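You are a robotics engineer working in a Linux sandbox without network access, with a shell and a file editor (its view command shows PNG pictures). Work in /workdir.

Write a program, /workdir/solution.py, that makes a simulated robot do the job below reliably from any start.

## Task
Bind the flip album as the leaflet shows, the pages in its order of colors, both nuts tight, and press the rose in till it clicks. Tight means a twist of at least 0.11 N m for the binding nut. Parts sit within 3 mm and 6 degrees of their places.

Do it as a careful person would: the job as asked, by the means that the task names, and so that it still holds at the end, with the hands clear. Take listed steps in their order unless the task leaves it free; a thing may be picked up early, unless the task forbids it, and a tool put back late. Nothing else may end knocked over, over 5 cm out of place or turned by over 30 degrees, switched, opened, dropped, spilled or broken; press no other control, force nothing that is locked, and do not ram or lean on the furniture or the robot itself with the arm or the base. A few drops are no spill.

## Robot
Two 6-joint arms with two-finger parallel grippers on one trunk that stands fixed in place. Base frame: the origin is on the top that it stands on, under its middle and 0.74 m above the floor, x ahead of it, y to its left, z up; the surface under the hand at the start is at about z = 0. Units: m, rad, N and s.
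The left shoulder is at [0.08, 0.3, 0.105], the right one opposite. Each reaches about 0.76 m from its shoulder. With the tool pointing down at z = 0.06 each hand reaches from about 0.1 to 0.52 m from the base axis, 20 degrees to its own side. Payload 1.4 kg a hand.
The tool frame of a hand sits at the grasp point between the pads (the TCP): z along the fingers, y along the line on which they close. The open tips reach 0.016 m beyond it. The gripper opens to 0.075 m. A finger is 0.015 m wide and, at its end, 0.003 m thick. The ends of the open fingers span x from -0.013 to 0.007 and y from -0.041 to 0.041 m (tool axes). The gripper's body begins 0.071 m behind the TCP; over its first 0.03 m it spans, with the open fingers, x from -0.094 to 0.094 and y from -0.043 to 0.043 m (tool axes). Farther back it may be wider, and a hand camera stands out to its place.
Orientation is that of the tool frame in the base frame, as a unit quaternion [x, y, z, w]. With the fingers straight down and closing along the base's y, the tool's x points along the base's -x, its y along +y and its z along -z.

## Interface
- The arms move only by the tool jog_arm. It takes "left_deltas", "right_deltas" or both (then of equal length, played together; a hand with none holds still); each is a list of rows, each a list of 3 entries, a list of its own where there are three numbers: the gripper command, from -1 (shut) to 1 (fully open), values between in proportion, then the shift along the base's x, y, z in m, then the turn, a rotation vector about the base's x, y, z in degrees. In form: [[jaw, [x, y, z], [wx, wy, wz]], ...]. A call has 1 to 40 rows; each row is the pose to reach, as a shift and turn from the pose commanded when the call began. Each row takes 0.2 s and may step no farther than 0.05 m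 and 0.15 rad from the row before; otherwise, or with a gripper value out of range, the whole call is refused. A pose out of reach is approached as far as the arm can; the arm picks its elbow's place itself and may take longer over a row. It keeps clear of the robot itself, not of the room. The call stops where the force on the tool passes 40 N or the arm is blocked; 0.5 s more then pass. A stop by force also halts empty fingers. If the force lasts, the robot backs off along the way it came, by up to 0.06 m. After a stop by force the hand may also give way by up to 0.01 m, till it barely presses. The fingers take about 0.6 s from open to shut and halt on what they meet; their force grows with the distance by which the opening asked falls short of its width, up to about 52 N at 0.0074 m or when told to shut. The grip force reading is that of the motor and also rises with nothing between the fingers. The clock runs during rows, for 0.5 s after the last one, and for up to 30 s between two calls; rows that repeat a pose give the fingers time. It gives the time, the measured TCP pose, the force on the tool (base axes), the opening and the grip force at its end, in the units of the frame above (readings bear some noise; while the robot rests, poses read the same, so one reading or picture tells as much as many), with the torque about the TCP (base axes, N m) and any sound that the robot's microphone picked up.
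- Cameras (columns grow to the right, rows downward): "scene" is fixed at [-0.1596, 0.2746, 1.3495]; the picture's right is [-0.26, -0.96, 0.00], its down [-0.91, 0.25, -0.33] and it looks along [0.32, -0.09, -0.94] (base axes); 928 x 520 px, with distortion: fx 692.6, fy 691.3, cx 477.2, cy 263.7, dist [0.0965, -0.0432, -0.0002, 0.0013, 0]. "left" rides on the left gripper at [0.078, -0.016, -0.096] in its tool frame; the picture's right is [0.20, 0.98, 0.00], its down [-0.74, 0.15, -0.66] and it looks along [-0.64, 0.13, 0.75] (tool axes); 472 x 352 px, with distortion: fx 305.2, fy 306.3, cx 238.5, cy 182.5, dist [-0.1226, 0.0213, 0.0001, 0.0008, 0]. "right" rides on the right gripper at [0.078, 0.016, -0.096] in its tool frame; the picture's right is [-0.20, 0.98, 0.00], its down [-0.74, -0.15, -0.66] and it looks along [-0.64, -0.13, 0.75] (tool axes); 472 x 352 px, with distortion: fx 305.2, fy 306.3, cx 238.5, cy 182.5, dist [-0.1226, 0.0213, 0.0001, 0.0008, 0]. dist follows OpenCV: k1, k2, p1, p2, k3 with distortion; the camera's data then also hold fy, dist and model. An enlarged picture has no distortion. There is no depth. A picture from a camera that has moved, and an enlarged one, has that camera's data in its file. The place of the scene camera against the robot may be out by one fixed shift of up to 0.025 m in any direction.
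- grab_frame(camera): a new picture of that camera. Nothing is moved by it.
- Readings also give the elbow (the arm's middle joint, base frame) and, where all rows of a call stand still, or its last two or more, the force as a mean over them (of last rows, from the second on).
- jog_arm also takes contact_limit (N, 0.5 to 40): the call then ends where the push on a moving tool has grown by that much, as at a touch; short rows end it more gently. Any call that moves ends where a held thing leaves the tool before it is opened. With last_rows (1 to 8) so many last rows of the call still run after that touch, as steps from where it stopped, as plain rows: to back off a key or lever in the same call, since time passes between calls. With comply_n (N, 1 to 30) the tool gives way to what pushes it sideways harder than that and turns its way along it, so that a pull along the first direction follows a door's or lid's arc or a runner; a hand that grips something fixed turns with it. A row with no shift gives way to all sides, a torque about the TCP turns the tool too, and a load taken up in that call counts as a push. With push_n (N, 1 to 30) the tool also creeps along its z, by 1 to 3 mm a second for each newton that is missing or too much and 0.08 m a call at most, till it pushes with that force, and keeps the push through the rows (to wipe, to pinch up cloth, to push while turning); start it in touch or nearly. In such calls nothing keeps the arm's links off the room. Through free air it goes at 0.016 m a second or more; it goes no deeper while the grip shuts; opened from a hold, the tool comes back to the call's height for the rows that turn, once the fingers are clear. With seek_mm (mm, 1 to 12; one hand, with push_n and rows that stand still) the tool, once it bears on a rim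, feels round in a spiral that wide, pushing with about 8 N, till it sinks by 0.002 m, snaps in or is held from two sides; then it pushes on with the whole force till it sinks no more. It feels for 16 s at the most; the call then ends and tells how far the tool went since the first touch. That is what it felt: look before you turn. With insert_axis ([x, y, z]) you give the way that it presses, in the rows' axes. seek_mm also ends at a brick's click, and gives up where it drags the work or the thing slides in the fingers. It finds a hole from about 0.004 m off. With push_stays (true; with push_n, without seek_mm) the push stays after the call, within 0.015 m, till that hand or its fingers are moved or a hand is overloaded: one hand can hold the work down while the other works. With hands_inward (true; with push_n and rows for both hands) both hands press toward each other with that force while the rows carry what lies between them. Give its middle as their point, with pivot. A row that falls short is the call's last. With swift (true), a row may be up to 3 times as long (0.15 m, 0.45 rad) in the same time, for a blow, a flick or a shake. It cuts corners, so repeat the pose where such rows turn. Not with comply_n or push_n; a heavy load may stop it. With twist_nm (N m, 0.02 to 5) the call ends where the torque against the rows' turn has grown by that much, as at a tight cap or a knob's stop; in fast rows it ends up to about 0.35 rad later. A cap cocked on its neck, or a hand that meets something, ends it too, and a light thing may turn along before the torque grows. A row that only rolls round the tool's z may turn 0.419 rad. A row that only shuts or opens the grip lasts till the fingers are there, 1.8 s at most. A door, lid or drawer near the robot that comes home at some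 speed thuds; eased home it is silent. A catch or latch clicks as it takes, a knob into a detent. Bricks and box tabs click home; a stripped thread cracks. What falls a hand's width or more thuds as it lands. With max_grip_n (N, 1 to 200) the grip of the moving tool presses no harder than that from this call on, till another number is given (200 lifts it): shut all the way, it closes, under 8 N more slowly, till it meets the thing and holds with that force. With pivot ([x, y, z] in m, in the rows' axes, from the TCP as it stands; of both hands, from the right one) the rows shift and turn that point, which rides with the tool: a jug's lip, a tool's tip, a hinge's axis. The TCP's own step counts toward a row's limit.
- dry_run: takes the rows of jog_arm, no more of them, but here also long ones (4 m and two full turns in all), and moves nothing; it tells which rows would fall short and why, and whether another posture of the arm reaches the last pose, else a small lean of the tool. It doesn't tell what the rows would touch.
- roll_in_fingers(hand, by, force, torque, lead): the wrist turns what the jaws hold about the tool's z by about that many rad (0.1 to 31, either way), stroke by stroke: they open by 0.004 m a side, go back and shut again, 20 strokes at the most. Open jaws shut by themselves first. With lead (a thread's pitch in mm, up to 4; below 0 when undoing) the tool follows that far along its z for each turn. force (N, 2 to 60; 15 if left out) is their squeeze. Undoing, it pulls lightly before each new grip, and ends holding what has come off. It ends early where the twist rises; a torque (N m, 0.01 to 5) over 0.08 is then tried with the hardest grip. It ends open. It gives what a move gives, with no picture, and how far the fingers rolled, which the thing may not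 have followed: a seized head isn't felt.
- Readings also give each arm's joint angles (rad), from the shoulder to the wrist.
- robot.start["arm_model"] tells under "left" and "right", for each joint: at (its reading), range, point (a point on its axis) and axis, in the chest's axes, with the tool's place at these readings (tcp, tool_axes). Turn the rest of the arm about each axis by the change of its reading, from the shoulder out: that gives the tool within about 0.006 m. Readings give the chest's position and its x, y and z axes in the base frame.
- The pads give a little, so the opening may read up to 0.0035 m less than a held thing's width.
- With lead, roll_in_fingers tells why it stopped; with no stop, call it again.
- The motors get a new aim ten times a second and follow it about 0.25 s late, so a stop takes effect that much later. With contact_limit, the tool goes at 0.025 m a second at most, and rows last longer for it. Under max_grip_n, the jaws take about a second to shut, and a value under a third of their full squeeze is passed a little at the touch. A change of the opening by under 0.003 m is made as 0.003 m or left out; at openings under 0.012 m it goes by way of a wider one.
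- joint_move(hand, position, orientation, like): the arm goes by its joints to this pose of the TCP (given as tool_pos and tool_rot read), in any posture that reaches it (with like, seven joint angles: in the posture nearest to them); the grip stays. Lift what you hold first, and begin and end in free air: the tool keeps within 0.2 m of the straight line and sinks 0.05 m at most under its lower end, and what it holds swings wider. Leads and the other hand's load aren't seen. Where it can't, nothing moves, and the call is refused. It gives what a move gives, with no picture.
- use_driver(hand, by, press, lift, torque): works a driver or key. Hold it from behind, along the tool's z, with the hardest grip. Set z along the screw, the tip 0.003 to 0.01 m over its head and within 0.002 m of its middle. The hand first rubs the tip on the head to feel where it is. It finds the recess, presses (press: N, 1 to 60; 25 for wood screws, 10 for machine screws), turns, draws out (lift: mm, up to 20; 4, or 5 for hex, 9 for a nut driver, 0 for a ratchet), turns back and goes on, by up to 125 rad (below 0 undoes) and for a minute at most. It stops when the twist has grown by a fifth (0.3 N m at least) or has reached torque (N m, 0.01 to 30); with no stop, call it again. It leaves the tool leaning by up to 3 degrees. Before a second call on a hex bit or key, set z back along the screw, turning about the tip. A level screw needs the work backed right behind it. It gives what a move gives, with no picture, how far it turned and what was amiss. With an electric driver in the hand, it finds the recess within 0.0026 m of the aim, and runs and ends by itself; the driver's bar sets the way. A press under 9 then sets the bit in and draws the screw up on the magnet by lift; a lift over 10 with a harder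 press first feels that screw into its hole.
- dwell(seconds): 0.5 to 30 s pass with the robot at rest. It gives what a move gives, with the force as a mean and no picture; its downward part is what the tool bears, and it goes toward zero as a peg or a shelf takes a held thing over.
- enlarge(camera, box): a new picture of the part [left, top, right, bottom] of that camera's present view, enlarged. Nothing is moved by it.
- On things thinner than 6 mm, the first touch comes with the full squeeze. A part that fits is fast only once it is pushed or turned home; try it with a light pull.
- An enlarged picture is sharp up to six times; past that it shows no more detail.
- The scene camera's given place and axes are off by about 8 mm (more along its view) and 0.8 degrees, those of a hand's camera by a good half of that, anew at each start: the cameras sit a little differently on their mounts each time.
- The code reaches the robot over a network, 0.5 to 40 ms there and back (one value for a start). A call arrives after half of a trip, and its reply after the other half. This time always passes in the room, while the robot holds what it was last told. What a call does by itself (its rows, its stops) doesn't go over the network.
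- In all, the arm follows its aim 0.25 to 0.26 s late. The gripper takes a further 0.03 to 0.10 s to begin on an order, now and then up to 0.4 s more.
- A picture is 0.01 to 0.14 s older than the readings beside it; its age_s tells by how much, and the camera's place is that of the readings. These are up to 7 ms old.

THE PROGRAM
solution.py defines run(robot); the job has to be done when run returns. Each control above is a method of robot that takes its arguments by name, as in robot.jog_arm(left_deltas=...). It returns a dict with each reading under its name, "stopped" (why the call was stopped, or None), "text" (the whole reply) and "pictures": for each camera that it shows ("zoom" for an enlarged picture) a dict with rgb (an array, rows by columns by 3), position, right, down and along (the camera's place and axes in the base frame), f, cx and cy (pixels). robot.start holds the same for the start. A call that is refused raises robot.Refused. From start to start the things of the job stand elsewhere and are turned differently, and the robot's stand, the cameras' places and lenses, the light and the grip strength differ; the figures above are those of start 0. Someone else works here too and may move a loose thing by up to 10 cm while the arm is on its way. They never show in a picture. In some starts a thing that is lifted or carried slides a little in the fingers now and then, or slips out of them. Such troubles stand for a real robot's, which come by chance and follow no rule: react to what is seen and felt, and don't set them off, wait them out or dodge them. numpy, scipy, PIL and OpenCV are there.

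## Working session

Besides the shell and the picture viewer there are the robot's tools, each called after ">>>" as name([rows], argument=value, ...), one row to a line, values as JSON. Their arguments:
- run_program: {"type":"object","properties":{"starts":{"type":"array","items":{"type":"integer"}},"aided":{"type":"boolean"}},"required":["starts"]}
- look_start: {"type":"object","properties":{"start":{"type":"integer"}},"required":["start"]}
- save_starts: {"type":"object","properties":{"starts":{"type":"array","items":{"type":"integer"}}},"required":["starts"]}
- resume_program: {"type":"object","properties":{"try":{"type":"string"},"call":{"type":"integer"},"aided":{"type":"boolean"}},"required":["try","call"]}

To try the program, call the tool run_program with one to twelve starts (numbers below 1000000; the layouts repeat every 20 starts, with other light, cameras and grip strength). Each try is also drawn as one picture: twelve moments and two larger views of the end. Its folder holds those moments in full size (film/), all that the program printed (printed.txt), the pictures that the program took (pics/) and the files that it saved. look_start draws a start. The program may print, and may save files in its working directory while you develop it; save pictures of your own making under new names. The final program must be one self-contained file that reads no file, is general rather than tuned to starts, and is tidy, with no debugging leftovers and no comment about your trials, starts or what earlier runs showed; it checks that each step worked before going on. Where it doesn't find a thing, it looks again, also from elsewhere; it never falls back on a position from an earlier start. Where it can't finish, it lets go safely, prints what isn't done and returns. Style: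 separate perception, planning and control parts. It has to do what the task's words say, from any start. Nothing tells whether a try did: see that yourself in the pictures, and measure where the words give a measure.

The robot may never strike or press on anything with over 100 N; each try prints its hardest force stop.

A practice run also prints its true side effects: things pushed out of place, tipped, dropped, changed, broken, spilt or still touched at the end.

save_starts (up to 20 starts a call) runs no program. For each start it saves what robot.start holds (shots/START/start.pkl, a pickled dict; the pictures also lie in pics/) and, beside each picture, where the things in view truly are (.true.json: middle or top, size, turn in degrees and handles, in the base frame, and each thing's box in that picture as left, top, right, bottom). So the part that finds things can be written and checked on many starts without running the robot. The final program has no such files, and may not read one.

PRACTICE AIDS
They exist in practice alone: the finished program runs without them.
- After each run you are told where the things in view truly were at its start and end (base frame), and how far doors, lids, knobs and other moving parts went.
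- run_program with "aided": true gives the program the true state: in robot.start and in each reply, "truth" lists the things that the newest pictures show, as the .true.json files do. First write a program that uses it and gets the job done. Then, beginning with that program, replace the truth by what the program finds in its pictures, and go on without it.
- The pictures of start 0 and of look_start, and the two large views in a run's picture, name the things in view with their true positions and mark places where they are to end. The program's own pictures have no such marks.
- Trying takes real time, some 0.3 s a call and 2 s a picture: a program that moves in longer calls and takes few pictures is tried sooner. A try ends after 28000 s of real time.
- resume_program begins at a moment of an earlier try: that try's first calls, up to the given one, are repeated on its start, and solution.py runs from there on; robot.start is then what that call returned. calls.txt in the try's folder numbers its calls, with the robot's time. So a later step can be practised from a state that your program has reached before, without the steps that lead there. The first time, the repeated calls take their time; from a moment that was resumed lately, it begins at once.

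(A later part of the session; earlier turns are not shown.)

```bash
cd /workdir && cat src/a_geometry.py src/b_parts.py src/b_robot.py src/c_view.py
```

```text
"""Binds the flip album: stacks spacers, pages and cover on the posts, tightens both nuts, presses the rose in.

Parts of this file: geometry, part models, perception, calibration, planning, control, the job.
Poses are 4 x 4 matrices in metres. The world frame has the table top at z = 0.
"""
import copy
import functools
import itertools
import weakref

import cv2
import numpy as np
from scipy.spatial.transform import Rotation

# ---------------------------------------------------------------------------------------------- geometry

MM = 1e-3
DEG = np.pi / 180
EX, EY, EZ = np.eye(3)


def turn(vector):
    return cv2.Rodrigues(np.asarray(vector, float))[0]


def turn_vector(rotation):
    axis = np.array([rotation[2, 1] - rotation[1, 2], rotation[0, 2] - rotation[2, 0], rotation[1, 0] - rotation[0, 1]])
    cosine, sine = (np.trace(rotation) - 1) / 2, np.sqrt(axis @ axis) / 2
    if cosine < -0.99:
        return Rotation.from_matrix(rotation).as_rotvec()
    return axis / 2 * (np.arctan2(sine, cosine) / sine if sine > 1e-9 else 1.0)


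def pose(rotation=None, position=(0, 0, 0)):
    result = np.eye(4)
    if rotation is not None:
        result[:3, :3] = rotation
    result[:3, 3] = position
    return result


def flat_pose(x, y, z, yaw):
    return pose(turn(EZ * yaw), (x, y, z))


def inverse(p):
    return pose(p[:3, :3].T, -p[:3, :3].T @ p[:3, 3])


def apply(p, points):
    return np.asarray(points, float) @ p[:3, :3].T + p[:3, 3]


def lowest(p, points):
    return float(apply(p, points)[:, 2].min())


def shifted(p, offset):
    return pose(p[:3, :3], p[:3, 3] + offset)


def raised(p, height):
    return shifted(p, EZ * height)


def pose_from(vector):
    return pose(turn(vector[3:]), vector[:3])


def pose_vector(p):
    return np.r_[p[:3, 3], turn_vector(p[:3, :3])]


def between(a, b, part):
    rotation = turn(turn_vector(b[:3, :3] @ a[:3, :3].T) * part) @ a[:3, :3]
    return pose(rotation, a[:3, 3] + (b[:3, 3] - a[:3, 3]) * part)


def gap_between(a, b, lever=0.04):
    gap = pose_vector(inverse(a) @ b)
    return length(np.r_[gap[:3], gap[3:] * lever])


def nearest_rotation(matrix):
    u, _, vt = np.linalg.svd(matrix)
    return u @ vt


def yaw_of(p):
    return np.arctan2(p[1, 0], p[0, 0])


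def tilt_of(p):
    return np.arccos(np.clip(p[2, 2], -1, 1))


def levelled(p, z=None):
    return flat_pose(p[0, 3], p[1, 3], p[2, 3] if z is None else z, yaw_of(p))


def wrap(angle):
    return (angle + np.pi) % (2 * np.pi) - np.pi


def unit(vector):
    return vector / (np.linalg.norm(vector, axis=-1, keepdims=True) + 1e-12)


def length(vector):
    return float(np.linalg.norm(vector))


def skew(v):
    return np.array([[0, -v[2], v[1]], [v[2], 0, -v[0]], [-v[1], v[0], 0]])


def adjoint(p):
    """Carries a small motion (shift, turn) from the frame p to the frame that p is given in."""
    result = np.zeros((6, 6))
    result[:3, :3] = result[3:, 3:] = p[:3, :3]
    result[:3, 3:] = skew(p[:3, 3]) @ p[:3, :3]
    return result


def pose_information(*spreads):
    return np.diag(1 / np.square(spreads))


# ------------------------------------------------------------------------------------------- part models
# A board's frame lies in the middle of its underside: x along it, y toward its spine, z up.

MAT_TOP = 6 * MM
REST_TOP = 15 * MM
HALF_LENGTH = 65 * MM
HOLE_X = 45 * MM
HOLE_Y = 20 * MM
POST_TOP = 53 * MM
ROSE_HOLE = np.array([40, -10, 0]) * MM
PAGE_ORDER = ("pink", "yellow", "green", "blue", "purple")
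LAYERS = [name for page in PAGE_ORDER for name in ("spacer", page)] + ["front"]
TAB_Y = {"pink": 16, "yellow": 7.25, "green": -1.5, "blue": -10.25, "purple": -19}


class Edges:
    """Groups of points on the edges of a board, each with the direction in which the board's own colour lies."""

    def __init__(self, groups):
        rows = np.vstack(groups)
        self.points = rows[:, :3] * MM
        self.inward = np.c_[rows[:, 3:5], np.zeros(len(rows))]
        self.wall = rows[:, 5] * MM
        self.on_print = rows[:, 6] > 0
        self.group = np.concatenate([np.full(len(group), index) for index, group in enumerate(groups)])
        self.weight = np.sqrt(15 / np.bincount(self.group))[self.group] * np.where(self.on_print, 0.6, 1.0)

    @staticmethod
    def line(a, b, z, inward, wall=0.0, on_print=False):
        a, b = np.array(a, float), np.array(b, float)
        count = max(6, int(length(b - a) / 2.5))
        along = (np.arange(count)[:, None] + 0.5) / count
        return np.c_[a + (b - a) * along, np.tile([z, *inward, wall, on_print], (count, 1))]

    @staticmethod
    def box(x0, x1, y0, y1, z, corner, colour_inside=True, **more):
        s = 1 if colour_inside else -1
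        return [Edges.line((x0 + corner, y0), (x1 - corner, y0), z, (0, s), **more),
                Edges.line((x0 + corner, y1), (x1 - corner, y1), z, (0, -s), **more),
                Edges.line((x0, y0 + corner), (x0, y1 - corner), z, (s, 0), **more),
                Edges.line((x1, y0 + corner), (x1, y1 - corner), z, (-s, 0), **more)]

    @staticmethod
    def hole(x, y, radius, z):
        angle = np.arange(14) * 2 * np.pi / 14
        out = np.c_[np.cos(angle), np.sin(angle)]
        return [np.c_[out * radius + (x, y), np.full(14, z), out, np.zeros((14, 2))]]


def patch(xs, ys, z):
    return np.array([(x, y, z) for x in xs for y in ys], float).reshape(-1, 3) * MM


class Board:
    """A flat part: cover, page or spacer. Sizes are given in mm.

    Besides its edges it has points that show its colour and, on a cover, points that lie on light paper.
    """

    def __init__(self, name, colour, half_width, thickness, panel=0.0):
        self.name, self.colour, self.lined = name, colour, name == "back"
        self.half_width, self.thickness, self.height = half_width * MM, thickness * MM, (thickness + panel) * MM
        self.width = 2 * self.half_width
        self.hole_y = 0.0 if name == "spacer" else HOLE_Y
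        top = thickness + panel + 0.5
        groups = Edges.box(-65, 65, -half_width, half_width, thickness, 1.5 if name == "spacer" else 5, wall=thickness)
        self.coloured, self.light = patch(range(-30, 31, 10), [self.hole_y / MM], thickness), patch([], [], 0)
        if name != "back":
            groups += Edges.hole(-45, self.hole_y / MM, 2.9, thickness) + Edges.hole(45, self.hole_y / MM, 2.9, thickness)
        if name in TAB_Y:
            groups[3] = groups[3][np.abs(groups[3][:, 1] - TAB_Y[name]) > 7.5]
            groups += Edges.box(-54.3, 54.3, -21.95, 6.3, top, 2, on_print=True)
            groups += Edges.box(-56, 56, -23.8, 8.05, top, 2, False, wall=panel, on_print=True)
            self.coloured = np.vstack([self.coloured, patch((-20, -17, 17, 20), (-17, -14, -2, 1), top)])
        elif name == "back":
            groups += Edges.box(-56, 56, -23.8, 8.05, top, 2, False, wall=panel, on_print=True)
            self.light = patch((-52, -20, -17, 17, 20, 52), (-18, 2), top)
        elif name == "front":
            groups += Edges.hole(40, -10, 3.2, thickness)
            groups += Edges.box(-57.1, 19.1, -20.05, 2.15, top, 3, False, on_print=True)
            self.coloured = np.vstack([self.coloured, patch((25, 57), (-18, -8, 2), thickness)])
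            self.light = patch(range(-50, 15, 9), (-18, 0), top)
        self.edges = Edges(groups)
        self.bounds = np.array([(-65, -half_width, 0), (73 if name in TAB_Y else 65, half_width, thickness + panel)]) * MM
        low, high = self.bounds
        self.points = np.array([(x, y, z) for x in np.linspace(low[0], high[0], 7) for y in (low[1], 0, high[1]) for z in (0, high[2])])

    def corners(self, margin=0.0):
        x, y = HALF_LENGTH + margin, self.half_width + margin
        return np.array([(sx * x, sy * y, z) for z in (0, self.thickness) for sx in (-1, 1) for sy in (-1, 1)])

    def holes(self):
        return np.array([(x, self.hole_y, 0) for x in (-HOLE_X, HOLE_X)])


BOARDS = {board.name: board for board in (
    Board("back", "red", 28, 4, 4), Board("front", "red", 28, 4), Board("spacer", "wood", 8, 4),
    Board("purple", "purple", 28, 3), Board("pink", "red", 28, 3, 4),
    *(Board(name, name, 28, 3, 4) for name in ("yellow", "green", "blue")))}


class Piece:
    """A convex turned solid: its profile as (radius, z) from below, its colour and how true its outline is."""

    def __init__(self, profile, colour, roughness=0.0):
        self.profile, self.colour, self.roughness = np.array(profile, float) * MM, colour, roughness * MM


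class Turned:
    """A round part. Its frame lies on its axis at its waist; the finger tips reach a depth beyond that."""

    def __init__(self, name, pieces, width, depth, tilts, main_colours):
        self.name, self.pieces, self.main_colours = name, pieces, main_colours
        self.width, self.depth = width * MM, depth * MM
        self.tilts = np.array(tilts) * DEG
        self.points = np.vstack([turned_points(piece.profile) for piece in pieces])
        self.bounds = np.array([self.points.min(0), self.points.max(0)])
        self.foot, self.top = self.bounds[:, 2]
        self.attitudes = [turn(EZ * heading * DEG) @ turn(EY * tilt * DEG)
                          for tilt in tilts for heading in (range(0, 360, 30) if tilt % 180 else [0])]

    def standing(self, rotation, floor):
        """The height of its frame when it rests on a floor."""
        return floor - (self.points @ rotation[2]).min()

    def unrest(self, place):
        """The angle between a pose and the nearest one in which it rests on a level floor."""
        return float(np.abs(self.tilts - tilt_of(place)).min())


def ring(count):
    angle = np.arange(count) * 2 * np.pi / count
    return np.c_[np.cos(angle), np.sin(angle)]


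def turned_points(profile, count=16):
    return np.array([(*(radius * out), z) for radius, z in profile for out in (ring(count) if radius else [np.zeros(2)])])


POST_THREAD = Piece([(2.5, 43.5), (2.5, 51.5), (1.35, 53), (0, 53)], "brass")
NUT = Turned("nut", [Piece([(0, -13.1), (3.25, -13.05), (0, -13)], "hole"),
                     Piece([(0, -13), (8, -13), (8, -7), (0, -7)], "brass"),
                     Piece([(0, -7), (8, -7), (11.2, -3.9), (11.2, 3.6), (10.1, 5), (0, 5)], "brass", 0.3),
                     Piece([(0, 5), (3.25, 5.05), (0, 5.1)], "hole")],
             22, 6.5, (0, 70, 90, 180), {"brass": 1, "hole": 2})
ROSE = Turned("rose", [Piece([(0, -11), (2.2, -11), (3, -10.2), (3, -7), (0, -7)], "wood"),
                       Piece([(0, -7), (8.7, -7), (10.25, -5.6), (10.25, -5.3), (0, -5.3)], "leaf"),
                       Piece([(0, -5.3), (9, -5.3), (11.4, 4.1), (6, 8), (0, 8)], "paper", 0.9)],
              22, 3.0, (0, 27, 67, 90, 180), {"leaf": 3, "paper": 1})


# ------------------------------------------------------------------------------------------- robot model

FULL_OPENING = 75 * MM
TIP = 16 * MM
TIP_HALF_WIDTH = 6.5 * MM
POINTING_DOWN = np.diag([-1.0, 1, -1])
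# The outline of the finger on the +y side in the tool's frame, with y counted from its pad.
FINGER_OUTLINE = np.array([(8, 22.1, -50), (7.6, 6.8, -12.1), (6.7, 2.5, 16), (6.7, 0, 16), (-6.4, -0.3, 16),
                           (-53.9, 2.2, -38)]) * MM
# Cross sections of a finger: z, x from, x to, y from, y to.
FINGER_SECTIONS = np.array([(16, -6.5, 6.7, 0, 2.6), (-12, -31, 7.6, 0, 7), (-53, -60, 8, 2, 25),
                            (-72, -60, 8, 2, 25)]) * MM
PALM = np.array([(x, y, z) for x in (-60, 8) for y in (-75, 75) for z in (-80, -67)]) * MM


def on_finger(points, side, opening):
    return (points + EY * opening / 2) * (1, side, 1)


def section_corners(sections):
    return np.array([(x, y, z) for z, x0, x1, y0, y1 in sections for x in (x0, x1) for y in (y0, y1)])


@functools.lru_cache(maxsize=64)
def hand_points(opening):
    """Points on the fingers, the gripper's body and the camera, in the tool's frame."""
    heights = np.array([16, 12, 7, 0, -8, -18, -30, -42, -56]) * MM
    sections = np.stack([np.interp(-heights, -FINGER_SECTIONS[:, 0], column) for column in FINGER_SECTIONS.T], 1)
    finger = np.array([(x, y, z) for z, x0, x1, y0, y1 in sections
                       for x in np.linspace(x0, x1, 2 + int((x1 - x0) / 0.012)) for y in (y0, y1)])
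    body = np.array([(x, y, z) for x in (-85, -55, -25, 10) for y in (-50, 0, 50) for z in (-71, -130)]) * MM
    camera = np.array([(x, y, z) for x in (55, 100) for y in (-38, 0, 38) for z in (-80, -125)]) * MM
    return np.vstack([on_finger(finger, -1, opening), on_finger(finger, 1, opening), body, camera])


def hand_rotation(heading, tilt=0.0):
    """Fingers down, camera looking toward the heading; with a tilt the fingers point that way, too."""
    return turn(EZ * heading) @ turn(-EY * tilt) @ POINTING_DOWN


class Chain:
    """An arm's kinematics as its readings have it."""

    USED = [0, 1, 3, 4, 5, 6]
    SAG_RESERVE = np.array([0, 0, 0, 0.045, 0, 0])
    LINK_MASSES = np.array([1.4, 1.0, 0.4, 0.4, 0.7])

    def __init__(self, start, side):
        model, chest = start["arm_model"][side], np.array(start["chest position"])
        self.rest = np.array(model["at"])[self.USED]
        self.low, self.high = np.array(model["range"])[self.USED].T
        self.high = self.high - self.SAG_RESERVE
        self.points = np.array(model["point"])[self.USED] + chest
        self.axes = unit(np.array(model["axis"])[self.USED])
        self.tool = pose(nearest_rotation(np.array(model["tool_axes"]).T), np.array(model["tcp"]) + chest)
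        self.screws = np.zeros((6, 4, 4))
        for screw, axis, point in zip(self.screws, self.axes, self.points):
            screw[:3, :3], screw[:3, 3] = skew(axis), np.cross(point, axis)

    def frames(self, joints):
        """The tool's pose, and a point on each joint's axis with its direction."""
        angles = (joints - self.rest)[:, None, None]
        links = np.eye(4) + np.sin(angles) * self.screws + (1 - np.cos(angles)) * (self.screws @ self.screws)
        for index in range(1, 6):
            links[index] = links[index - 1] @ links[index]
        points = np.einsum("jab,jb->ja", links[:, :3, :3], self.points) + links[:, :3, 3]
        return links[5] @ self.tool, points, np.einsum("jab,jb->ja", links[:, :3, :3], self.axes)

    def hand(self, joints):
        return self.frames(joints)[0]

    def weight_torques(self, joints):
        tool, p, axes = self.frames(joints)
        centres = np.array([(p[1] + p[2]) / 2, (p[2] + p[3]) / 2, p[3], p[4], (p[5] + tool[:3, 3]) / 2])
        carried = (np.arange(5) >= np.arange(6)[:, None] - 1) * self.LINK_MASSES
        levers = carried @ centres - carried.sum(1)[:, None] * p
        return 9.8 * (levers[:, 0] * axes[:, 1] - levers[:, 1] * axes[:, 0])

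    def elbow_room(self, joints):
        """How far the elbow stays within the robot's own width on the right, where a wall may be."""
        return self.frames(joints)[1][2, 1] + 0.365

    def margin(self, joints):
        return float(np.minimum(joints - self.low, self.high - joints).min())

    def nearest(self, goal, joints, lever=0.1, spare=0.03):
< truncated lines 366-380 >
... 2e-5:
                break
            joints = np.clip(joints + step * min(1.0, 0.4 / np.abs(step).max()), low, high)
        return joints, length(error)

    def seed(self, goal):
        """Joint angles in the usual posture, turned toward a goal."""
        joints = np.array([self.bearing(goal[:3, 3]) * self.axes[0, 2], 0.2, 1.8, 1.0, np.pi / 2, 0.0])
        joints[5] = wrap(yaw_of(goal) - yaw_of(self.hand(joints))) * self.axes[5, 2]
        return joints

    def solve(self, goal, spare=0.03):
        """The joint angles for a pose of the hand, or None."""
        joints, miss = self.nearest(goal, self.seed(goal), spare=spare)
        return joints if miss < 0.3 * MM and self.elbow_room(joints) > 15 * MM else None

    def bearing(self, point):
        return np.arctan2(point[1] - self.points[0, 1], point[0] - self.points[0, 0])

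    def radius(self, point):
        return length(point[:2] - self.points[0, :2])

    def around(self, radius, bearing, z=0.0):
        return np.array([*(self.points[0, :2] + radius * np.array([np.cos(bearing), np.sin(bearing)])), z])


class CalibratedChain(Chain):
    """The arm as it truly stands: base, joint zeros, sag under its own weight and hand are all a little off."""

    USUAL = np.r_[np.zeros(12), np.repeat([0.04, 1.15], 3) * DEG, 0, 0, 1.5 * MM, np.zeros(3)]
    SPREAD = np.r_[np.repeat([5 * MM, 0.7 * DEG], 3), np.repeat([1.2, 2.5], 3) * DEG,
                   np.repeat([0.03, 0.3], 3) * DEG, np.repeat([1.2 * MM, 0.4 * DEG], 3)]

    def __init__(self, start, side):
        super().__init__(start, side)
        self.plain = Chain(start, side)
        self.adopt(self.USUAL)

    def adopt(self, errors):
        self.errors = errors
        self.base, self.flange = pose_from(errors[:6]), pose_from(errors[18:])

    def frames(self, joints):
        sag = self.errors[12:18] * self.plain.weight_torques(joints)
        tool, points, axes = self.plain.frames(joints + self.errors[6:12] + sag)
        return self.base @ tool @ self.flange, apply(self.base, points), axes @ self.base[:3, :3].T

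    def sensitivity(self, joints):
        """The hand's pose, and its small motion in the world for a change of each of the errors."""
        hand, points, axes = self.frames(joints)
        screws = np.c_[np.cross(points, axes), axes].T
        return hand, np.hstack([np.eye(6), screws, screws * self.plain.weight_torques(joints), adjoint(hand)])


# -------------------------------------------------------------------------------------------- perception

# Hue with its spread in degrees, least and greatest saturation, least chroma.
COLOURS = {"red": (350, 24, 0.22, 2, 0.07), "yellow": (49, 11, 0.40, 2, 0.16), "green": (110, 38, 0.20, 2, 0.08),
           "blue": (213, 16, 0.29, 2, 0.13), "purple": (275, 26, 0.22, 2, 0.08), "wood": (32, 11, 0.32, 2, 0.11),
           "brass": (46, 19, 0.34, 2, 0.08), "leaf": (100, 42, 0.20, 2, 0.02), "paper": (34, 22, 0.12, 0.52, 0.012)}


def hue_saturation_value(colours):
    hsv = cv2.cvtColor(np.asarray(colours, np.float32).reshape(1, -1, 3) / 255, cv2.COLOR_RGB2HSV)
    return np.moveaxis(hsv.reshape(np.shape(colours)), -1, 0)


def ramp(values, middle, width):
    return np.clip((values - middle) / width + 0.5, 0, 1)


def colour_score(colours, name):
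    h, s, v = hue_saturation_value(colours)
    if name == "hole":
        return ramp(-v, -0.68 * np.median(v[colour_score(colours, "brass") >= min(0.5, colour_score(colours, "brass").max())]), 0.1)
    hue, spread, least, greatest, chroma = COLOURS[name]
    off, shade = np.abs((h - hue + 180) % 360 - 180), np.maximum(1 - v / 0.4, 0)
    return (ramp(-off, -spread, 0.6 * spread) * ramp(s, least, 0.1) * ramp(-s, -greatest - 0.25 * shade, 0.1)
            * ramp(s * v, chroma, 0.6 * chroma))


class View:
    """One picture with its lens, the camera's pose in the world and a mask of what the hand hides."""

    def __init__(self, picture, camera=None):
        self.rgb = np.ascontiguousarray(picture["rgb"])
        self.image = self.rgb.astype(np.float32)
        self.height, self.width = self.rgb.shape[:2]
        self.focal = np.array([picture["f"], picture.get("fy", picture["f"])], float)
        self.centre = np.array([picture["cx"], picture["cy"]], float)
        self.dist = np.array(picture.get("dist", np.zeros(5)), float)
        axes = nearest_rotation(np.array([picture["right"], picture["down"], picture["along"]], float).T)
        self.reported = pose(axes, picture["position"])
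        self.camera = self.reported if camera is None else camera
        self.hidden = np.zeros((self.height, self.width), np.uint8)
        self.joints, self.opening = None, FULL_OPENING

    def pixels(self, points):
        """Projects points given in the camera's frame."""
        depth = np.maximum(points[..., 2], 1e-3)
        x, y = points[..., 0] / depth, points[..., 1] / depth
        k1, k2, p1, p2, k3 = self.dist
        r2 = np.minimum(x * x + y * y, 1.6)
        gain = 1 + r2 * (k1 + r2 * (k2 + r2 * k3))
        bent = np.stack([x * gain + 2 * p1 * x * y + p2 * (r2 + 2 * x * x),
                         y * gain + p1 * (r2 + 2 * y * y) + 2 * p2 * x * y], -1)
        return bent * self.focal + self.centre

    def project(self, points):
        return self.pixels(apply(inverse(self.camera), points))

    def rays(self, pixels):
        """Unit rays in the camera's frame."""
        lens = np.array([[self.focal[0], 0, self.centre[0]], [0, self.focal[1], self.centre[1]], [0, 0, 1]])
        flat = cv2.undistortPoints(np.asarray(pixels, float).reshape(-1, 1, 2), lens, self.dist)[:, 0]
        return unit(np.c_[flat, np.ones(len(flat))])

    def on_plane(self, pixels, z):
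        rays = self.rays(pixels) @ self.camera[:3, :3].T
        return self.camera[:3, 3] + rays * ((z - self.camera[2, 3]) / np.minimum(rays[:, 2], -1e-3))[:, None]

    def sample(self, pixels, image=None):
        image = self.image if image is None else image
        grid = pixels.reshape(len(pixels), -1, 2).astype(np.float32)
        values = cv2.remap(image, grid[..., 0], grid[..., 1], cv2.INTER_LINEAR, borderMode=cv2.BORDER_REPLICATE)
        return values.reshape(pixels.shape[:-1] + image.shape[2:])

    def shows(self, pixels, border=4, hidden=None):
        hidden = self.hidden if hidden is None else hidden
        u, v = pixels[..., 0], pixels[..., 1]
        inside = (u > border) & (u < self.width - 1 - border) & (v > border) & (v < self.height - 1 - border)
        return inside & (hidden[np.clip(v, 0, self.height - 1).astype(int), np.clip(u, 0, self.width - 1).astype(int)] == 0)

    def hide(self, points, margin=3, mask=None):
        """Masks the convex hull of points given in the camera's frame."""
        mask = self.hidden if mask is None else mask
        hull = cv2.convexHull(np.clip(self.pixels(points), -4000, 4000).round().astype(np.int32))
        cv2.fillConvexPoly(mask, hull, 1)
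        cv2.polylines(mask, [hull], True, 1, 2 * margin + 1)

    def covers(self, body, points):
        """Which of the points lie in the picture within the outline of a body, given by points of its own."""
        hull = cv2.convexHull(self.project(body).astype(np.float32))
        return np.array([cv2.pointPolygonTest(hull, tuple(pixel), True) > -2 for pixel in self.project(points)])

    def clutter(self, points):
        """For each point: 0 where the picture shows bare table or mat behind it, 1 where it shows something coloured."""
        pixels = self.project(points)
        _, saturation, value = hue_saturation_value(self.sample(pixels[:, None])[:, 0])
        return np.where(self.shows(pixels), ramp(saturation, 0.38, 0.1) * ramp(saturation * value, 0.07, 0.04), 0.4)

    def is_bare(self, points):
        """Whether the picture shows one plain surface at all these points."""
        pixels = self.project(points)
        brightness = self.sample(pixels[:, None])[:, 0].mean(1)
        return self.shows(pixels).all() and self.clutter(points).max() < 0.5 and brightness.max() < 1.7 * brightness.min()

    def hide_fingers(self, mount):
        self.hidden[:] = 0
        pieces = [on_finger(section_corners(FINGER_SECTIONS[index:index + 2]), side, self.opening)
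                  for index in range(len(FINGER_SECTIONS) - 1) for side in (-1, 1)]
        for piece in pieces + [PALM]:
            self.hide(apply(inverse(mount), piece))


def edge_profiles(view, pixels, normals, reach):
    """Colours across edges in steps of half a pixel, from 3 pixels before the reach to 3 beyond it."""
    steps = np.arange(-reach - 3, reach + 3.01, 0.5)
    along = np.c_[-normals[:, 1], normals[:, 0]]
    grid = (pixels[:, None, None] + steps[None, :, None, None] * normals[:, None, None]
            + np.array([-1, 0, 1])[None, None, :, None] * along[:, None, None])
    return view.sample(grid).mean(2)


def strongest_edges(profiles, likeness, reach):
    """Offset and strength of the clearest step in each profile that has the wanted colour just before it."""
    slope = np.linalg.norm(profiles[:, 2:] - profiles[:, :-2], axis=2)
    offsets = np.arange(-reach, reach + 0.01, 0.5)
    step = slope[:, 5:-5]
    score = (np.minimum(step, 30) + 0.02 * step) * likeness[:, 3:-9] * np.exp(-0.5 * (offsets / reach) ** 2)
    rows, best = np.arange(len(score))[:, None], score.argmax(1) + 5
    for _ in range(2):
        best = np.clip(best + slope[rows, best[:, None] + [-1, 0, 1]].argmax(1) - 1, 3, slope.shape[1] - 4)
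    peak = slope[rows, best[:, None] + np.arange(-3, 4)]
    peak = np.maximum(peak - 0.5 * peak[:, 3:4], 0)
    return (best - 5) * 0.5 - reach + peak @ (np.arange(-3, 4) * 0.5) / (peak.sum(1) + 1e-6), score.max(1)


def colour_likeness(colours, wanted):
    """Near 1 for the wanted colour, also in shade."""
    ratio = np.log(colours + 12) - np.log(wanted + 12)
    shade = ratio.mean(-1)
    return np.exp(-((ratio - shade[..., None]) ** 2).sum(-1) / 0.22 ** 2 - (shade / 0.7) ** 2)


class Matches:
    """Model points with the picture edges found for them. Points of one edge form a group."""

    GROUP_STEP = 20

    def __init__(self, points, targets, normals, weights, expected, groups=None):
        self.points, self.targets, self.normals = points, targets, normals
        self.weights, self.expected = weights, expected
        self.groups = np.zeros(len(points), int) if groups is None else groups

    @staticmethod
    def joined(many, group_step=GROUP_STEP):
        fields = [np.concatenate([getattr(part, field) for part in many])
                  for field in ("points", "targets", "normals", "weights", "expected")]
        return Matches(*fields, np.concatenate([part.groups + group_step * index for index, part in enumerate(many)]))

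    def errors(self, view, seen):
        return ((self.targets - view.pixels(apply(seen, self.points))) * self.normals).sum(1)

    def slopes(self, view, seen):
        """How each error falls with a small shift and turn of the model in its own frame."""
        moved = view.pixels(apply(seen, self.points + np.vstack([np.zeros(3), np.eye(3) * 1e-5])[:, None]))
        shift = ((moved[1:] - moved[0]) * self.normals).sum(2).T / 1e-5
        return np.c_[shift, np.cross(self.points, shift)]


def match_board(view, board, seen, reach, place=None, hidden=None):
    """Looks for the edges of a board that lies at place within a model which the camera sees at seen."""
    place = np.eye(4) if place is None else place
    edges, where = board.edges, seen @ place
    toward = inverse(where)[:3, 3] - edges.points
    pixels, ahead, inside, foot = view.pixels(apply(where, edges.points + np.stack(
        [0 * edges.inward, np.cross(EZ, edges.inward) * 1e-4, edges.inward * 1e-4, -np.outer(edges.wall, EZ)])))
    normals = unit(ahead - pixels)[:, ::-1] * (-1, 1)
    normals *= -np.sign(((inside - pixels) * normals).sum(1))[:, None]
    wall_width = ((foot - pixels) * normals).sum(1) * np.where(edges.on_print, -1, 1)
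    expected = (view.shows(pixels, hidden=hidden) & (toward[:, 2] > 0.15 * np.linalg.norm(toward, axis=1))
                & ~(edges.on_print & (wall_width > 0.5)))
    colours = view.sample((pixels - normals * (reach / 2 + 2.5))[:, None])[:, 0]
    plain = expected & ~edges.on_print & (colour_score(colours, board.colour) > 0.3)
    weights, offsets = np.zeros((2, len(pixels)))
    if plain.sum() >= 6:
        profiles = edge_profiles(view, pixels, normals, reach)
        offsets, strength = strongest_edges(profiles, colour_likeness(profiles, np.median(colours[plain], 0)), reach)
        weights = edges.weight * np.where(wall_width > 0.5, 0.3, 1.0) * (expected & (strength > 2.5))
    return Matches(apply(place, edges.points), pixels + normals * offsets[:, None], normals, weights, expected, edges.group)


class Fit:
    """A model's pose in the camera's frame, with how well the picture bears it out."""

    def __init__(self, view, seen, matches, model):
        self.view, self.seen, self.matches, self.model = view, seen, matches, model
        self.errors = matches.errors(view, seen)
        self.good = (matches.weights > 0) & (np.abs(self.errors) < 0.9)
        self.count = int(self.good.sum())
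        self.extent = self.count / len(self.good)
        shown = np.bincount(matches.groups, matches.expected)
        found = np.bincount(matches.groups, self.good)
        self.share = float((found / np.maximum(shown, 8)).sum() / max(np.minimum(shown / 8, 1).sum(), 1))
        slopes = matches.slopes(view, seen)
        self.information = slopes.T @ (slopes * (matches.weights * self.good)[:, None]) / EDGE_NOISE ** 2
        flat = np.ix_([0, 1, 5], [0, 1, 5])
        self.spread = float(np.sqrt(np.linalg.inv((self.information + LOOSE_PRIOR)[flat]).diagonal() @ [1, 1, 0.05 ** 2]))

    @property
    def world(self):
        return self.view.camera @ self.seen


EDGE_NOISE = 0.7
LOOSE_PRIOR = pose_information(0.03, 0.03, 0.03, 0.15, 0.15, 0.3)


def fit_edges(view, match, seen, reaches, prior=None, information=LOOSE_PRIOR, model=None):
    """Moves a model till its edges lie on those in the picture. match(seen, reach) finds the edges."""
    prior = seen if prior is None else prior
    for reach in reaches:
        matches = match(seen, reach)
        if not matches.weights.any():
            break
        for scale in (reach, 0.6 * reach, 0.4 * reach):
            errors, slopes = matches.errors(view, seen), matches.slopes(view, seen)
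            weights = matches.weights / (1 + (errors / scale) ** 2) ** 2 / EDGE_NOISE ** 2
            pull = slopes.T @ (weights * errors) + information @ pose_vector(inverse(seen) @ prior)
            seen = seen @ pose_from(np.linalg.solve(slopes.T @ (slopes * weights[:, None]) + information, pull))
    return Fit(view, seen, matches, model)


def fit_board(view, board, seen, reaches=(8, 5, 3, 2), **prior):
    return fit_edges(view, lambda at, reach: match_board(view, board, at, reach), seen, reaches, model=board, **prior)
```

```bash
cd /workdir && cat src/d_boards.py src/d_turned.py src/e_calibration.py
```

```text
def finger_edges(view, seen, opening):
    """Points on the outline of both fingers, with their pixels and outward normals."""
    spans = ((0.1, 0.9, 14), (0.1, 0.88, 9), (0.45, 0.55, 2), (0.25, 0.8, 4), (0.1, 0.75, 16))
    segment = np.concatenate([np.full(span[2], index) for index, span in enumerate(spans)])
    along = np.concatenate([np.linspace(*span) for span in spans])[:, None]
    steps = np.diff(FINGER_OUTLINE, axis=0)[segment]
    points, ahead = (np.vstack([on_finger(FINGER_OUTLINE[segment] + steps * (along + extra), side, opening)
                                for side in (-1, 1)]) for extra in (0, 0.01))
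    pixels = view.pixels(apply(seen, points))
    tangents = unit(view.pixels(apply(seen, ahead)) - pixels)
    return points, pixels, np.c_[tangents[:, 1], -tangents[:, 0]] * np.repeat([1, -1], len(segment))[:, None]


def locate_mount(views, given):
    """The camera's true pose on the hand, from the dark fingers before the blend of many backgrounds."""
    blend = copy.copy(views[0])
    blend.image = np.mean([view.image for view in views], 0)
    blend.hidden = np.zeros_like(blend.hidden)
    grey = np.log(blend.image.mean(2) + 10)
    points, pixels, normals = finger_edges(blend, inverse(given), blend.opening)
    shifts = np.mgrid[-14:14.1, -14:14.1, -14:14.1:2].reshape(3, -1).T * MM
    moved = blend.pixels(apply(inverse(given), points + shifts[:, None]))
    contrast = blend.sample(moved + 2 * normals, grey) - blend.sample(moved - 2 * normals, grey)

    def match(seen, reach):
        points, pixels, normals = finger_edges(blend, seen, blend.opening)
        profiles = edge_profiles(blend, pixels, normals, reach)
        darkness = profiles.mean(2).min(1, keepdims=True) + 10
        offsets, strength = strongest_edges(profiles, (darkness / (profiles.mean(2) + 10)) ** 2, reach)
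        shown = blend.shows(pixels) & (pixels[:, 1] < 0.8 * blend.height)
        return Matches(points, pixels + normals * offsets[:, None], normals, 1.0 * (shown & (strength > 2.5)), shown)

    seen = inverse(given) @ pose(None, shifts[np.minimum(contrast, 0.5).sum(1).argmax()])
    return fit_edges(blend, match, seen, (4, 3, 2), information=pose_information(*np.repeat([0.01, 0.4 * DEG], 3)))


class Plan:
    """A picture laid flat on a level plane."""

    STEP = 2 * MM
    RANGE = 0.42

    def __init__(self, view, z):
        self.view, self.z = view, z
        cells = np.arange(-self.RANGE, self.RANGE, 5 * self.STEP)
        points = self.points(view.camera[0, 3] + cells, view.camera[1, 3] + cells)
        shown = points[self.shown(points)]
        low, high = (shown.min(0) - 0.04, shown.max(0) + 0.04) if len(shown) else (np.zeros(3), np.full(3, 0.1))
        self.grid = self.points(np.arange(low[0], high[0], self.STEP), np.arange(low[1], high[1], self.STEP))
        self.known = self.shown(self.grid)
        self.colours = view.sample(view.project(self.grid))

    def points(self, xs, ys):
        x, y = np.meshgrid(xs, ys)
        return np.stack([x, y, np.full_like(x, self.z)], -1)

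    def shown(self, points):
        local = apply(inverse(self.view.camera), points)
        distance = np.linalg.norm(local, axis=-1)
        return (local[..., 2] > 0.62 * distance) & (distance < self.RANGE) & self.view.shows(self.view.pixels(local))


@functools.lru_cache(maxsize=None)
def board_stencil(half_width, degrees, lined):
    """Weights on a plan's cells: positive on a board's rim, less so within, negative around it and on a light lining."""
    x, y = np.meshgrid(*[np.arange(-39, 40) * Plan.STEP] * 2)
    cosine, sine = np.cos(degrees * DEG), np.sin(degrees * DEG)
    along, across = x * cosine + y * sine, y * cosine - x * sine
    inside = np.minimum(HALF_LENGTH - np.abs(along), half_width - np.abs(across))
    weights = np.clip(inside / (2 * MM), -1, 1) * (inside > -7 * MM)
    if lined:
        on_lining = np.minimum(56 * MM - np.abs(along), 16 * MM - np.abs(across + 8 * MM))
        weights = np.where(on_lining > -1 * MM, -0.3 * (on_lining > 3 * MM), weights)
    else:
        weights[inside > 9 * MM] = 0.15
    return (weights / np.abs(weights).sum()).astype(np.float32)


def board_guesses(plan, board, count):
    """Likely poses of a board by its colour and outline."""
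    score = ((2 * colour_score(plan.colours, board.colour) - 1) * plan.known).astype(np.float32)
    if (score > 0).sum() < 80:
        return []
    angles = range(0, 360 if board.lined else 180, 5)
    fits = np.array([cv2.filter2D(score, -1, board_stencil(board.half_width, angle, board.lined), borderType=cv2.BORDER_CONSTANT)
                     for angle in angles])
    best, guesses = fits.max(0), []
    while len(guesses) < count and best.max() > 0.33:
        cell = np.unravel_index(best.argmax(), best.shape)
        guess = flat_pose(*plan.grid[cell][:2], plan.z - board.thickness, angles[fits[(slice(None), *cell)].argmax()] * DEG)
        local = np.abs(apply(inverse(guess), plan.grid))
        best[(local[..., 0] < HALF_LENGTH) & (local[..., 1] < 2 * board.half_width + 6 * MM)] = 0
        guesses.append(guess)
    return guesses


def looks_right(view, board, seen):
    """Whether the colours within the outline are those of the board."""
    for points, wanted in ((board.coloured, True), (board.light, False)):
        pixels = view.pixels(apply(seen, points))
        pixels = pixels[view.shows(pixels)]
        if len(pixels) > 2 and np.mean((colour_score(view.sample(pixels[:, None]), board.colour) > 0.2) == wanted) < 0.65:
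            return False
    return True


def lying_prior(slack):
    """How far a board on the table is taken to be from a guess; slack is for an arm not yet calibrated."""
    return pose_information(0.02, 0.02, 8 * MM * slack, 2.5 * DEG * slack, 2.5 * DEG * slack, 0.3)


def find_boards(view, names, slack=1.0, height=0.012, share=0.84):
    """Fits of those of the named boards that a picture shows clearly."""
    plan, guesses, found = Plan(view, height + 3 * MM), {}, []
    for board in (BOARDS[name] for name in names):
        kind = board.colour, board.lined
        if kind not in guesses:
            guesses[kind] = board_guesses(plan, board, 6 if board.name == "spacer" else 3)
        for guess in guesses[kind]:
            for yaw in (0,) if board.name == "spacer" else (0, np.pi):
                seen = inverse(view.camera) @ guess @ flat_pose(0, 0, 0, yaw)
                fit = fit_board(view, board, seen, (9, 6, 4, 2.5, 2), information=lying_prior(slack))
                if (fit.share > share and fit.extent > 0.4 and fit.spread < 1.0 * MM
                        and looks_right(view, board, fit.seen) and abs(fit.world[2, 3] - height) < 0.02 * slack):
                    found.append(fit)
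    kept = []
    for fit in sorted(found, key=lambda fit: -fit.share):
        if all(length(fit.world[:3, 3] - other.world[:3, 3]) > 15 * MM for other in kept):
            kept.append(fit)
    return kept


def turned_outline(profile, eye):
    """Points on the outline that a convex turned piece has from an eye, each with the outline's direction."""
    steps = np.diff(profile, axis=0)
    normals, out = unit(steps[:, ::-1] * (1, -1)), ring(32 if profile[:, 0].max() > 4 * MM else 16)
    level = normals[:, 0] * profile[:-1, 0] - normals[:, 1] * (eye[2] - profile[:-1, 1])
    facing = np.outer(normals[:, 0], out @ eye[:2]) > level[:, None]
    corner, spoke = np.nonzero(facing[:-1] != facing[1:])
    rims = profile[corner + 1]
    rows = [np.c_[rims[:, :1] * out[spoke], rims[:, 1], -out[spoke, 1], out[spoke, 0], np.zeros(len(spoke))]]
    for start, step, across, limit in zip(profile, steps, normals[:, 0] * length(eye[:2]), level):
        if abs(limit) < abs(across):
            for angle in np.arctan2(eye[1], eye[0]) + np.arccos(limit / across) * np.array([-1, 1]):
                spread = np.array([[np.cos(angle), np.sin(angle), 0], EZ])
                count = int(length(step) * length(unit(eye)[:2]) / (1.6 * MM))
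                along = (np.arange(count)[:, None] + 0.5) / max(count, 1)
                rows.append(np.c_[(start + step * along) @ spread, np.tile(unit(step @ spread), (count, 1))])
    rows = np.vstack(rows)
    return rows[:, :3], rows[:, 3:]


def silhouettes(view, pieces, seen):
    """The pieces with their hulls in the picture, the farthest first."""
    eye = inverse(seen)[2, 3]
    order = sorted(pieces, key=lambda piece: -max(piece.profile[0, 1] - eye, eye - piece.profile[-1, 1]))
    return [(piece, cv2.convexHull(view.pixels(apply(seen, turned_points(piece.profile))).astype(np.float32))) for piece in order]


def giving_way(profiles, colour):
    """High where a colour gives way to something else just ahead."""
    score = colour_score(profiles, colour)
    return (0.15 + 0.85 * score) * (1 - 0.7 * np.roll(score, -7, axis=1))


def match_outline(view, pieces, seen, reach, place=None, hidden=None):
    """Looks for the outline of a turned part that stands at place within a model which the camera sees at seen."""
    place = np.eye(4) if place is None else place
    where = seen @ place
    layers, matches = silhouettes(view, pieces, where), []
    scale = view.focal[0] / length(where[:3, 3])
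    for index, (piece, own) in enumerate(layers):
        points, directions = turned_outline(piece.profile, inverse(where)[:3, 3])
        pixels, ahead = view.pixels(apply(where, np.stack([points, points + directions * 1e-4])))
        normals = unit(ahead - pixels)[:, ::-1] * (-1, 1)
        normals *= np.sign(((pixels - own.mean(0)) * normals).sum(1))[:, None]
        covers = [hull for rank, (other, hull) in enumerate(layers) if rank > index or (rank < index and other.colour == piece.colour)]
        free = [all(cv2.pointPolygonTest(hull, tuple(pixel), True) < -0.7 for hull in covers) for pixel in pixels]
        expected = view.shows(pixels, hidden=hidden) & np.array(free, bool)
        tolerance = max(1.0, scale * max(piece.roughness, 0.25 * MM))
        offsets, strength = np.zeros((2, len(points)))
        if expected.any():
            span = np.ceil(min(reach * tolerance, max(reach, 4 * MM * scale)))
            profiles = edge_profiles(view, pixels, normals, span)
            offsets, strength = strongest_edges(profiles, giving_way(profiles, piece.colour), span)
        matches.append(Matches(apply(place, points), pixels + normals * offsets[:, None], normals / tolerance,
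                               1.0 * (expected & (strength > 2.5)), expected, np.full(len(points), pieces.index(piece))))
    return Matches.joined(matches, 0)


class Window:
    """The surroundings of a point in a picture, at a fixed scale, scored by the colours of a turned part."""

    CELL = 0.6 * MM
    SIZE = 121

    def __init__(self, view, part, point):
        self.view, self.part = view, part
        self.middle = view.pixels(point)
        self.step = self.CELL * view.focal[0] / point[2]
        cells = (np.mgrid[:self.SIZE, :self.SIZE].T - self.SIZE // 2) * self.step + self.middle
        colours = view.sample(cells, cv2.GaussianBlur(view.image, (0, 0), max(0.4 * self.step, 0.3)))
        self.known = view.shows(cells).astype(np.float32)
        self.scores = {colour: (colour_score(colours, colour) * self.known).astype(np.float32) for colour in part.main_colours}

    def regions(self, seen):
        """For each colour, the cells that the part fills with it and a band round them."""
        labels = np.zeros((self.SIZE, self.SIZE), np.uint8)
        colours = list(self.scores)
        for piece, hull in silhouettes(self.view, self.part.pieces, seen):
            corners = (((hull - self.middle) / self.step + self.SIZE // 2) * 8).round().astype(np.int32)
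            cv2.fillConvexPoly(labels, corners, colours.index(piece.colour) + 1 if piece.colour in colours else 0, shift=3)
        for index, colour in enumerate(colours):
            inside = (labels == index + 1).astype(np.uint8)
            around = (labels > 0).astype(np.uint8) if colour == "leaf" else inside
            band = cv2.dilate(around, cv2.getStructuringElement(cv2.MORPH_ELLIPSE, (11, 11))) - inside
            yield self.part.main_colours[colour], self.scores[colour], inside.astype(np.float32), band.astype(np.float32)

    def agreement(self, seen):
        """1 where the picture has just the part's colours at a pose, 0 or less where it has no trace of it."""
        gain = total = 1e-6
        for weight, score, inside, band in self.regions(seen):
            gain += weight * (score * (2 * inside - band) - inside * self.known).sum()
            total += weight * inside.sum()
        return float(gain / total)

    def best_shift(self, seen):
        """The pose moved across the line of sight to where its colours agree best, and by how much they do."""
        gain, core = 0, (slice(30, -30),) * 2
        for weight, score, inside, band in self.regions(seen):
            gain = gain + weight * (cv2.matchTemplate(score, (2 * inside - band)[core], cv2.TM_CCORR) - inside.sum())
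        cell = np.array(np.unravel_index(gain.argmax(), gain.shape))[::-1] - 30
        ray = self.view.rays(self.middle + cell * self.step)[0]
        return float(gain.max()), pose(seen[:3, :3], ray * length(seen[:3, 3]))


TURNED_PRIOR = pose_information(0.01, 0.01, 0.01, 15 * DEG, 15 * DEG, 1 * DEG)


def fit_turned(view, part, point, known=()):
    """The best fit of a part near a point of the world, in whatever way it lies, with how its colours agree.

    Known poses are tried besides the likeliest ones.
    """
    to_camera = inverse(view.camera)
    window = Window(view, part, apply(to_camera, point))
    guesses = sorted((window.best_shift(to_camera @ pose(rotation, point)) for rotation in part.attitudes), key=lambda guess: -guess[0])
    fits = [fit_edges(view, lambda at, reach: match_outline(view, part.pieces, at, reach), seen, (6, 4, 3, 2),
                      information=TURNED_PRIOR, model=part)
            for _, seen in guesses[:7] + [window.best_shift(to_camera @ place) for place in known]]
    for fit in fits:
        fit.agreement = window.agreement(fit.seen)
    return max(fits, key=lambda fit: fit.agreement + fit.share - 2 * part.unrest(fit.world))


def blobs(view, part, count=4):
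    """Points at which a picture shows a spot of a part's size and colours, each with how much it stands out."""
    plan = Plan(view, 15 * MM)
    logs = np.log(plan.colours + 8)
    shade = logs.mean(2, keepdims=True)
    features = np.dstack([4 * (logs - shade), 0.7 * shade])
    coloured = np.max([colour_score(plan.colours, colour) for colour in part.main_colours if colour != "hole"], 0)
    inner, fine = cv2.GaussianBlur(features, (0, 0), 2.0), cv2.GaussianBlur(features, (0, 0), 1.0)
    offsets = (ring(12) * 20 * MM / Plan.STEP).round().astype(int)
    contrasts = np.array([np.minimum(np.linalg.norm(inner - np.roll(fine, offset, (0, 1)), axis=2), 0.8)
                          * np.roll(plan.known, offset, (0, 1)) for offset in offsets])
    score = np.sort(contrasts, 0)[1:5].mean(0) * cv2.GaussianBlur(coloured * plan.known, (0, 0), 2.5) ** 2
    score = cv2.GaussianBlur(score, (0, 0), 1.0)
    peaks = np.argwhere((score >= cv2.dilate(score, np.ones((15, 15)))) & (score > 0.1))
    return sorted(((float(score[tuple(cell)]), plan.grid[tuple(cell)]) for cell in peaks), key=lambda blob: -blob[0])[:count]


def turned_candidates(view, part):
    """Places at which a wide picture may show a turned part, each with a score that is near 2 for a clear one."""
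    fits = [(contrast, fit_turned(view, part, point)) for contrast, point in blobs(view, part) if contrast > 0.4]
    return [(contrast + fit.agreement + fit.share / 2 - 20 * max(abs(fit.world[2, 3] - 0.025) - 0.025, 0),
             view.on_plane(view.project(fit.world[:3, 3]), np.clip(fit.world[2, 3], 0.012, 0.06))[0]) for contrast, fit in fits]


# ------------------------------------------------------------------------------------------- calibration

class Calibration:
    """Finds the errors of both arms from repeated sightings of boards that lie level at a known height."""

    JITTER = np.diag(np.repeat([0.5 * MM, 0.15 * DEG], 3) ** 2)
    DEPTH_SPREAD = 0.004

    def __init__(self, arms):
        self.arms, self.marks, self.sightings, self.first_fresh = arms, [], [], 0

    def clear(self):
        self.marks, self.sightings, self.first_fresh = [], [], 0

    def disturb(self):
        """Things have been touched, so that later sightings are no longer matched with earlier ones."""
        self.first_fresh = len(self.marks)

    def add(self, arm, fit, z, reach=4 * MM):
        """Notes a sighting and gives its mark. Within the reach it counts as one more of a board sighted before."""
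        place = levelled(fit.world, z)
        for index, mark in list(enumerate(self.marks))[self.first_fresh:]:
            if mark.model is fit.model and length(mark.position - place[:3, 3]) < reach:
                break
        else:
            index, mark = len(self.marks), Flat(fit.model, place)
            self.marks.append(mark)
        flip = flat_pose(0, 0, 0, np.pi if fit.model.name == "spacer" and mark.place[:2, 0] @ place[:2, 0] < 0 else 0)
        held = arm.mount @ fit.seen @ flip
        depth = np.r_[fit.matches.points[fit.good].mean(0) - inverse(fit.seen)[:3, 3], 0, 0, 0] * self.DEPTH_SPREAD
        own, hand = adjoint(flip), adjoint(inverse(held))
        spread = own @ (np.linalg.inv(fit.information + LOOSE_PRIOR) + np.outer(depth, depth)) @ own.T + hand @ self.JITTER @ hand.T
        self.sightings.append((self.arms.index(arm), fit.view.joints, held, np.linalg.inv(spread), index))
        return mark

    def solve(self, scales=(4, 4)):
        """One round for each scale, which is the size in spreads from which a sighting counts as stray."""
        size = len(CalibratedChain.USUAL)
        first_mark = size * len(self.arms)
        prior = np.r_[np.tile(CalibratedChain.SPREAD ** -2, len(self.arms)), np.ones(3 * len(self.marks))]
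        for scale in scales:
            normal = np.diag(prior)
            pull = prior * np.r_[np.concatenate([arm.chain.USUAL - arm.chain.errors for arm in self.arms]),
                                 np.zeros(3 * len(self.marks))]
            for arm, joints, held, information, mark in self.sightings:
                hand, slopes = self.arms[arm].chain.sensitivity(joints)
                to_mark = inverse(self.marks[mark].place)
                error = pose_vector(to_mark @ hand @ held)
                slopes = np.c_[adjoint(to_mark) @ slopes, -np.eye(6)[:, [0, 1, 5]]]
                weighted = slopes.T @ information / (1 + error @ information @ error / scale ** 2)
                at = np.r_[arm * size + np.arange(size), first_mark + 3 * mark + np.arange(3)]
                normal[np.ix_(at, at)] += weighted @ slopes
                pull[at] -= weighted @ error
            step = np.linalg.solve(normal, pull)
            for arm, change in zip(self.arms, step[:first_mark].reshape(-1, size)):
                arm.chain.adopt(arm.chain.errors + change)
            for mark, (x, y, yaw) in zip(self.marks, step[first_mark:].reshape(-1, 3)):
                mark.place = mark.place @ flat_pose(x, y, 0, yaw)
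        for arm in self.arms:
            for view in arm.views:
                view.camera = arm.chain.hand(view.joints) @ arm.mount
```

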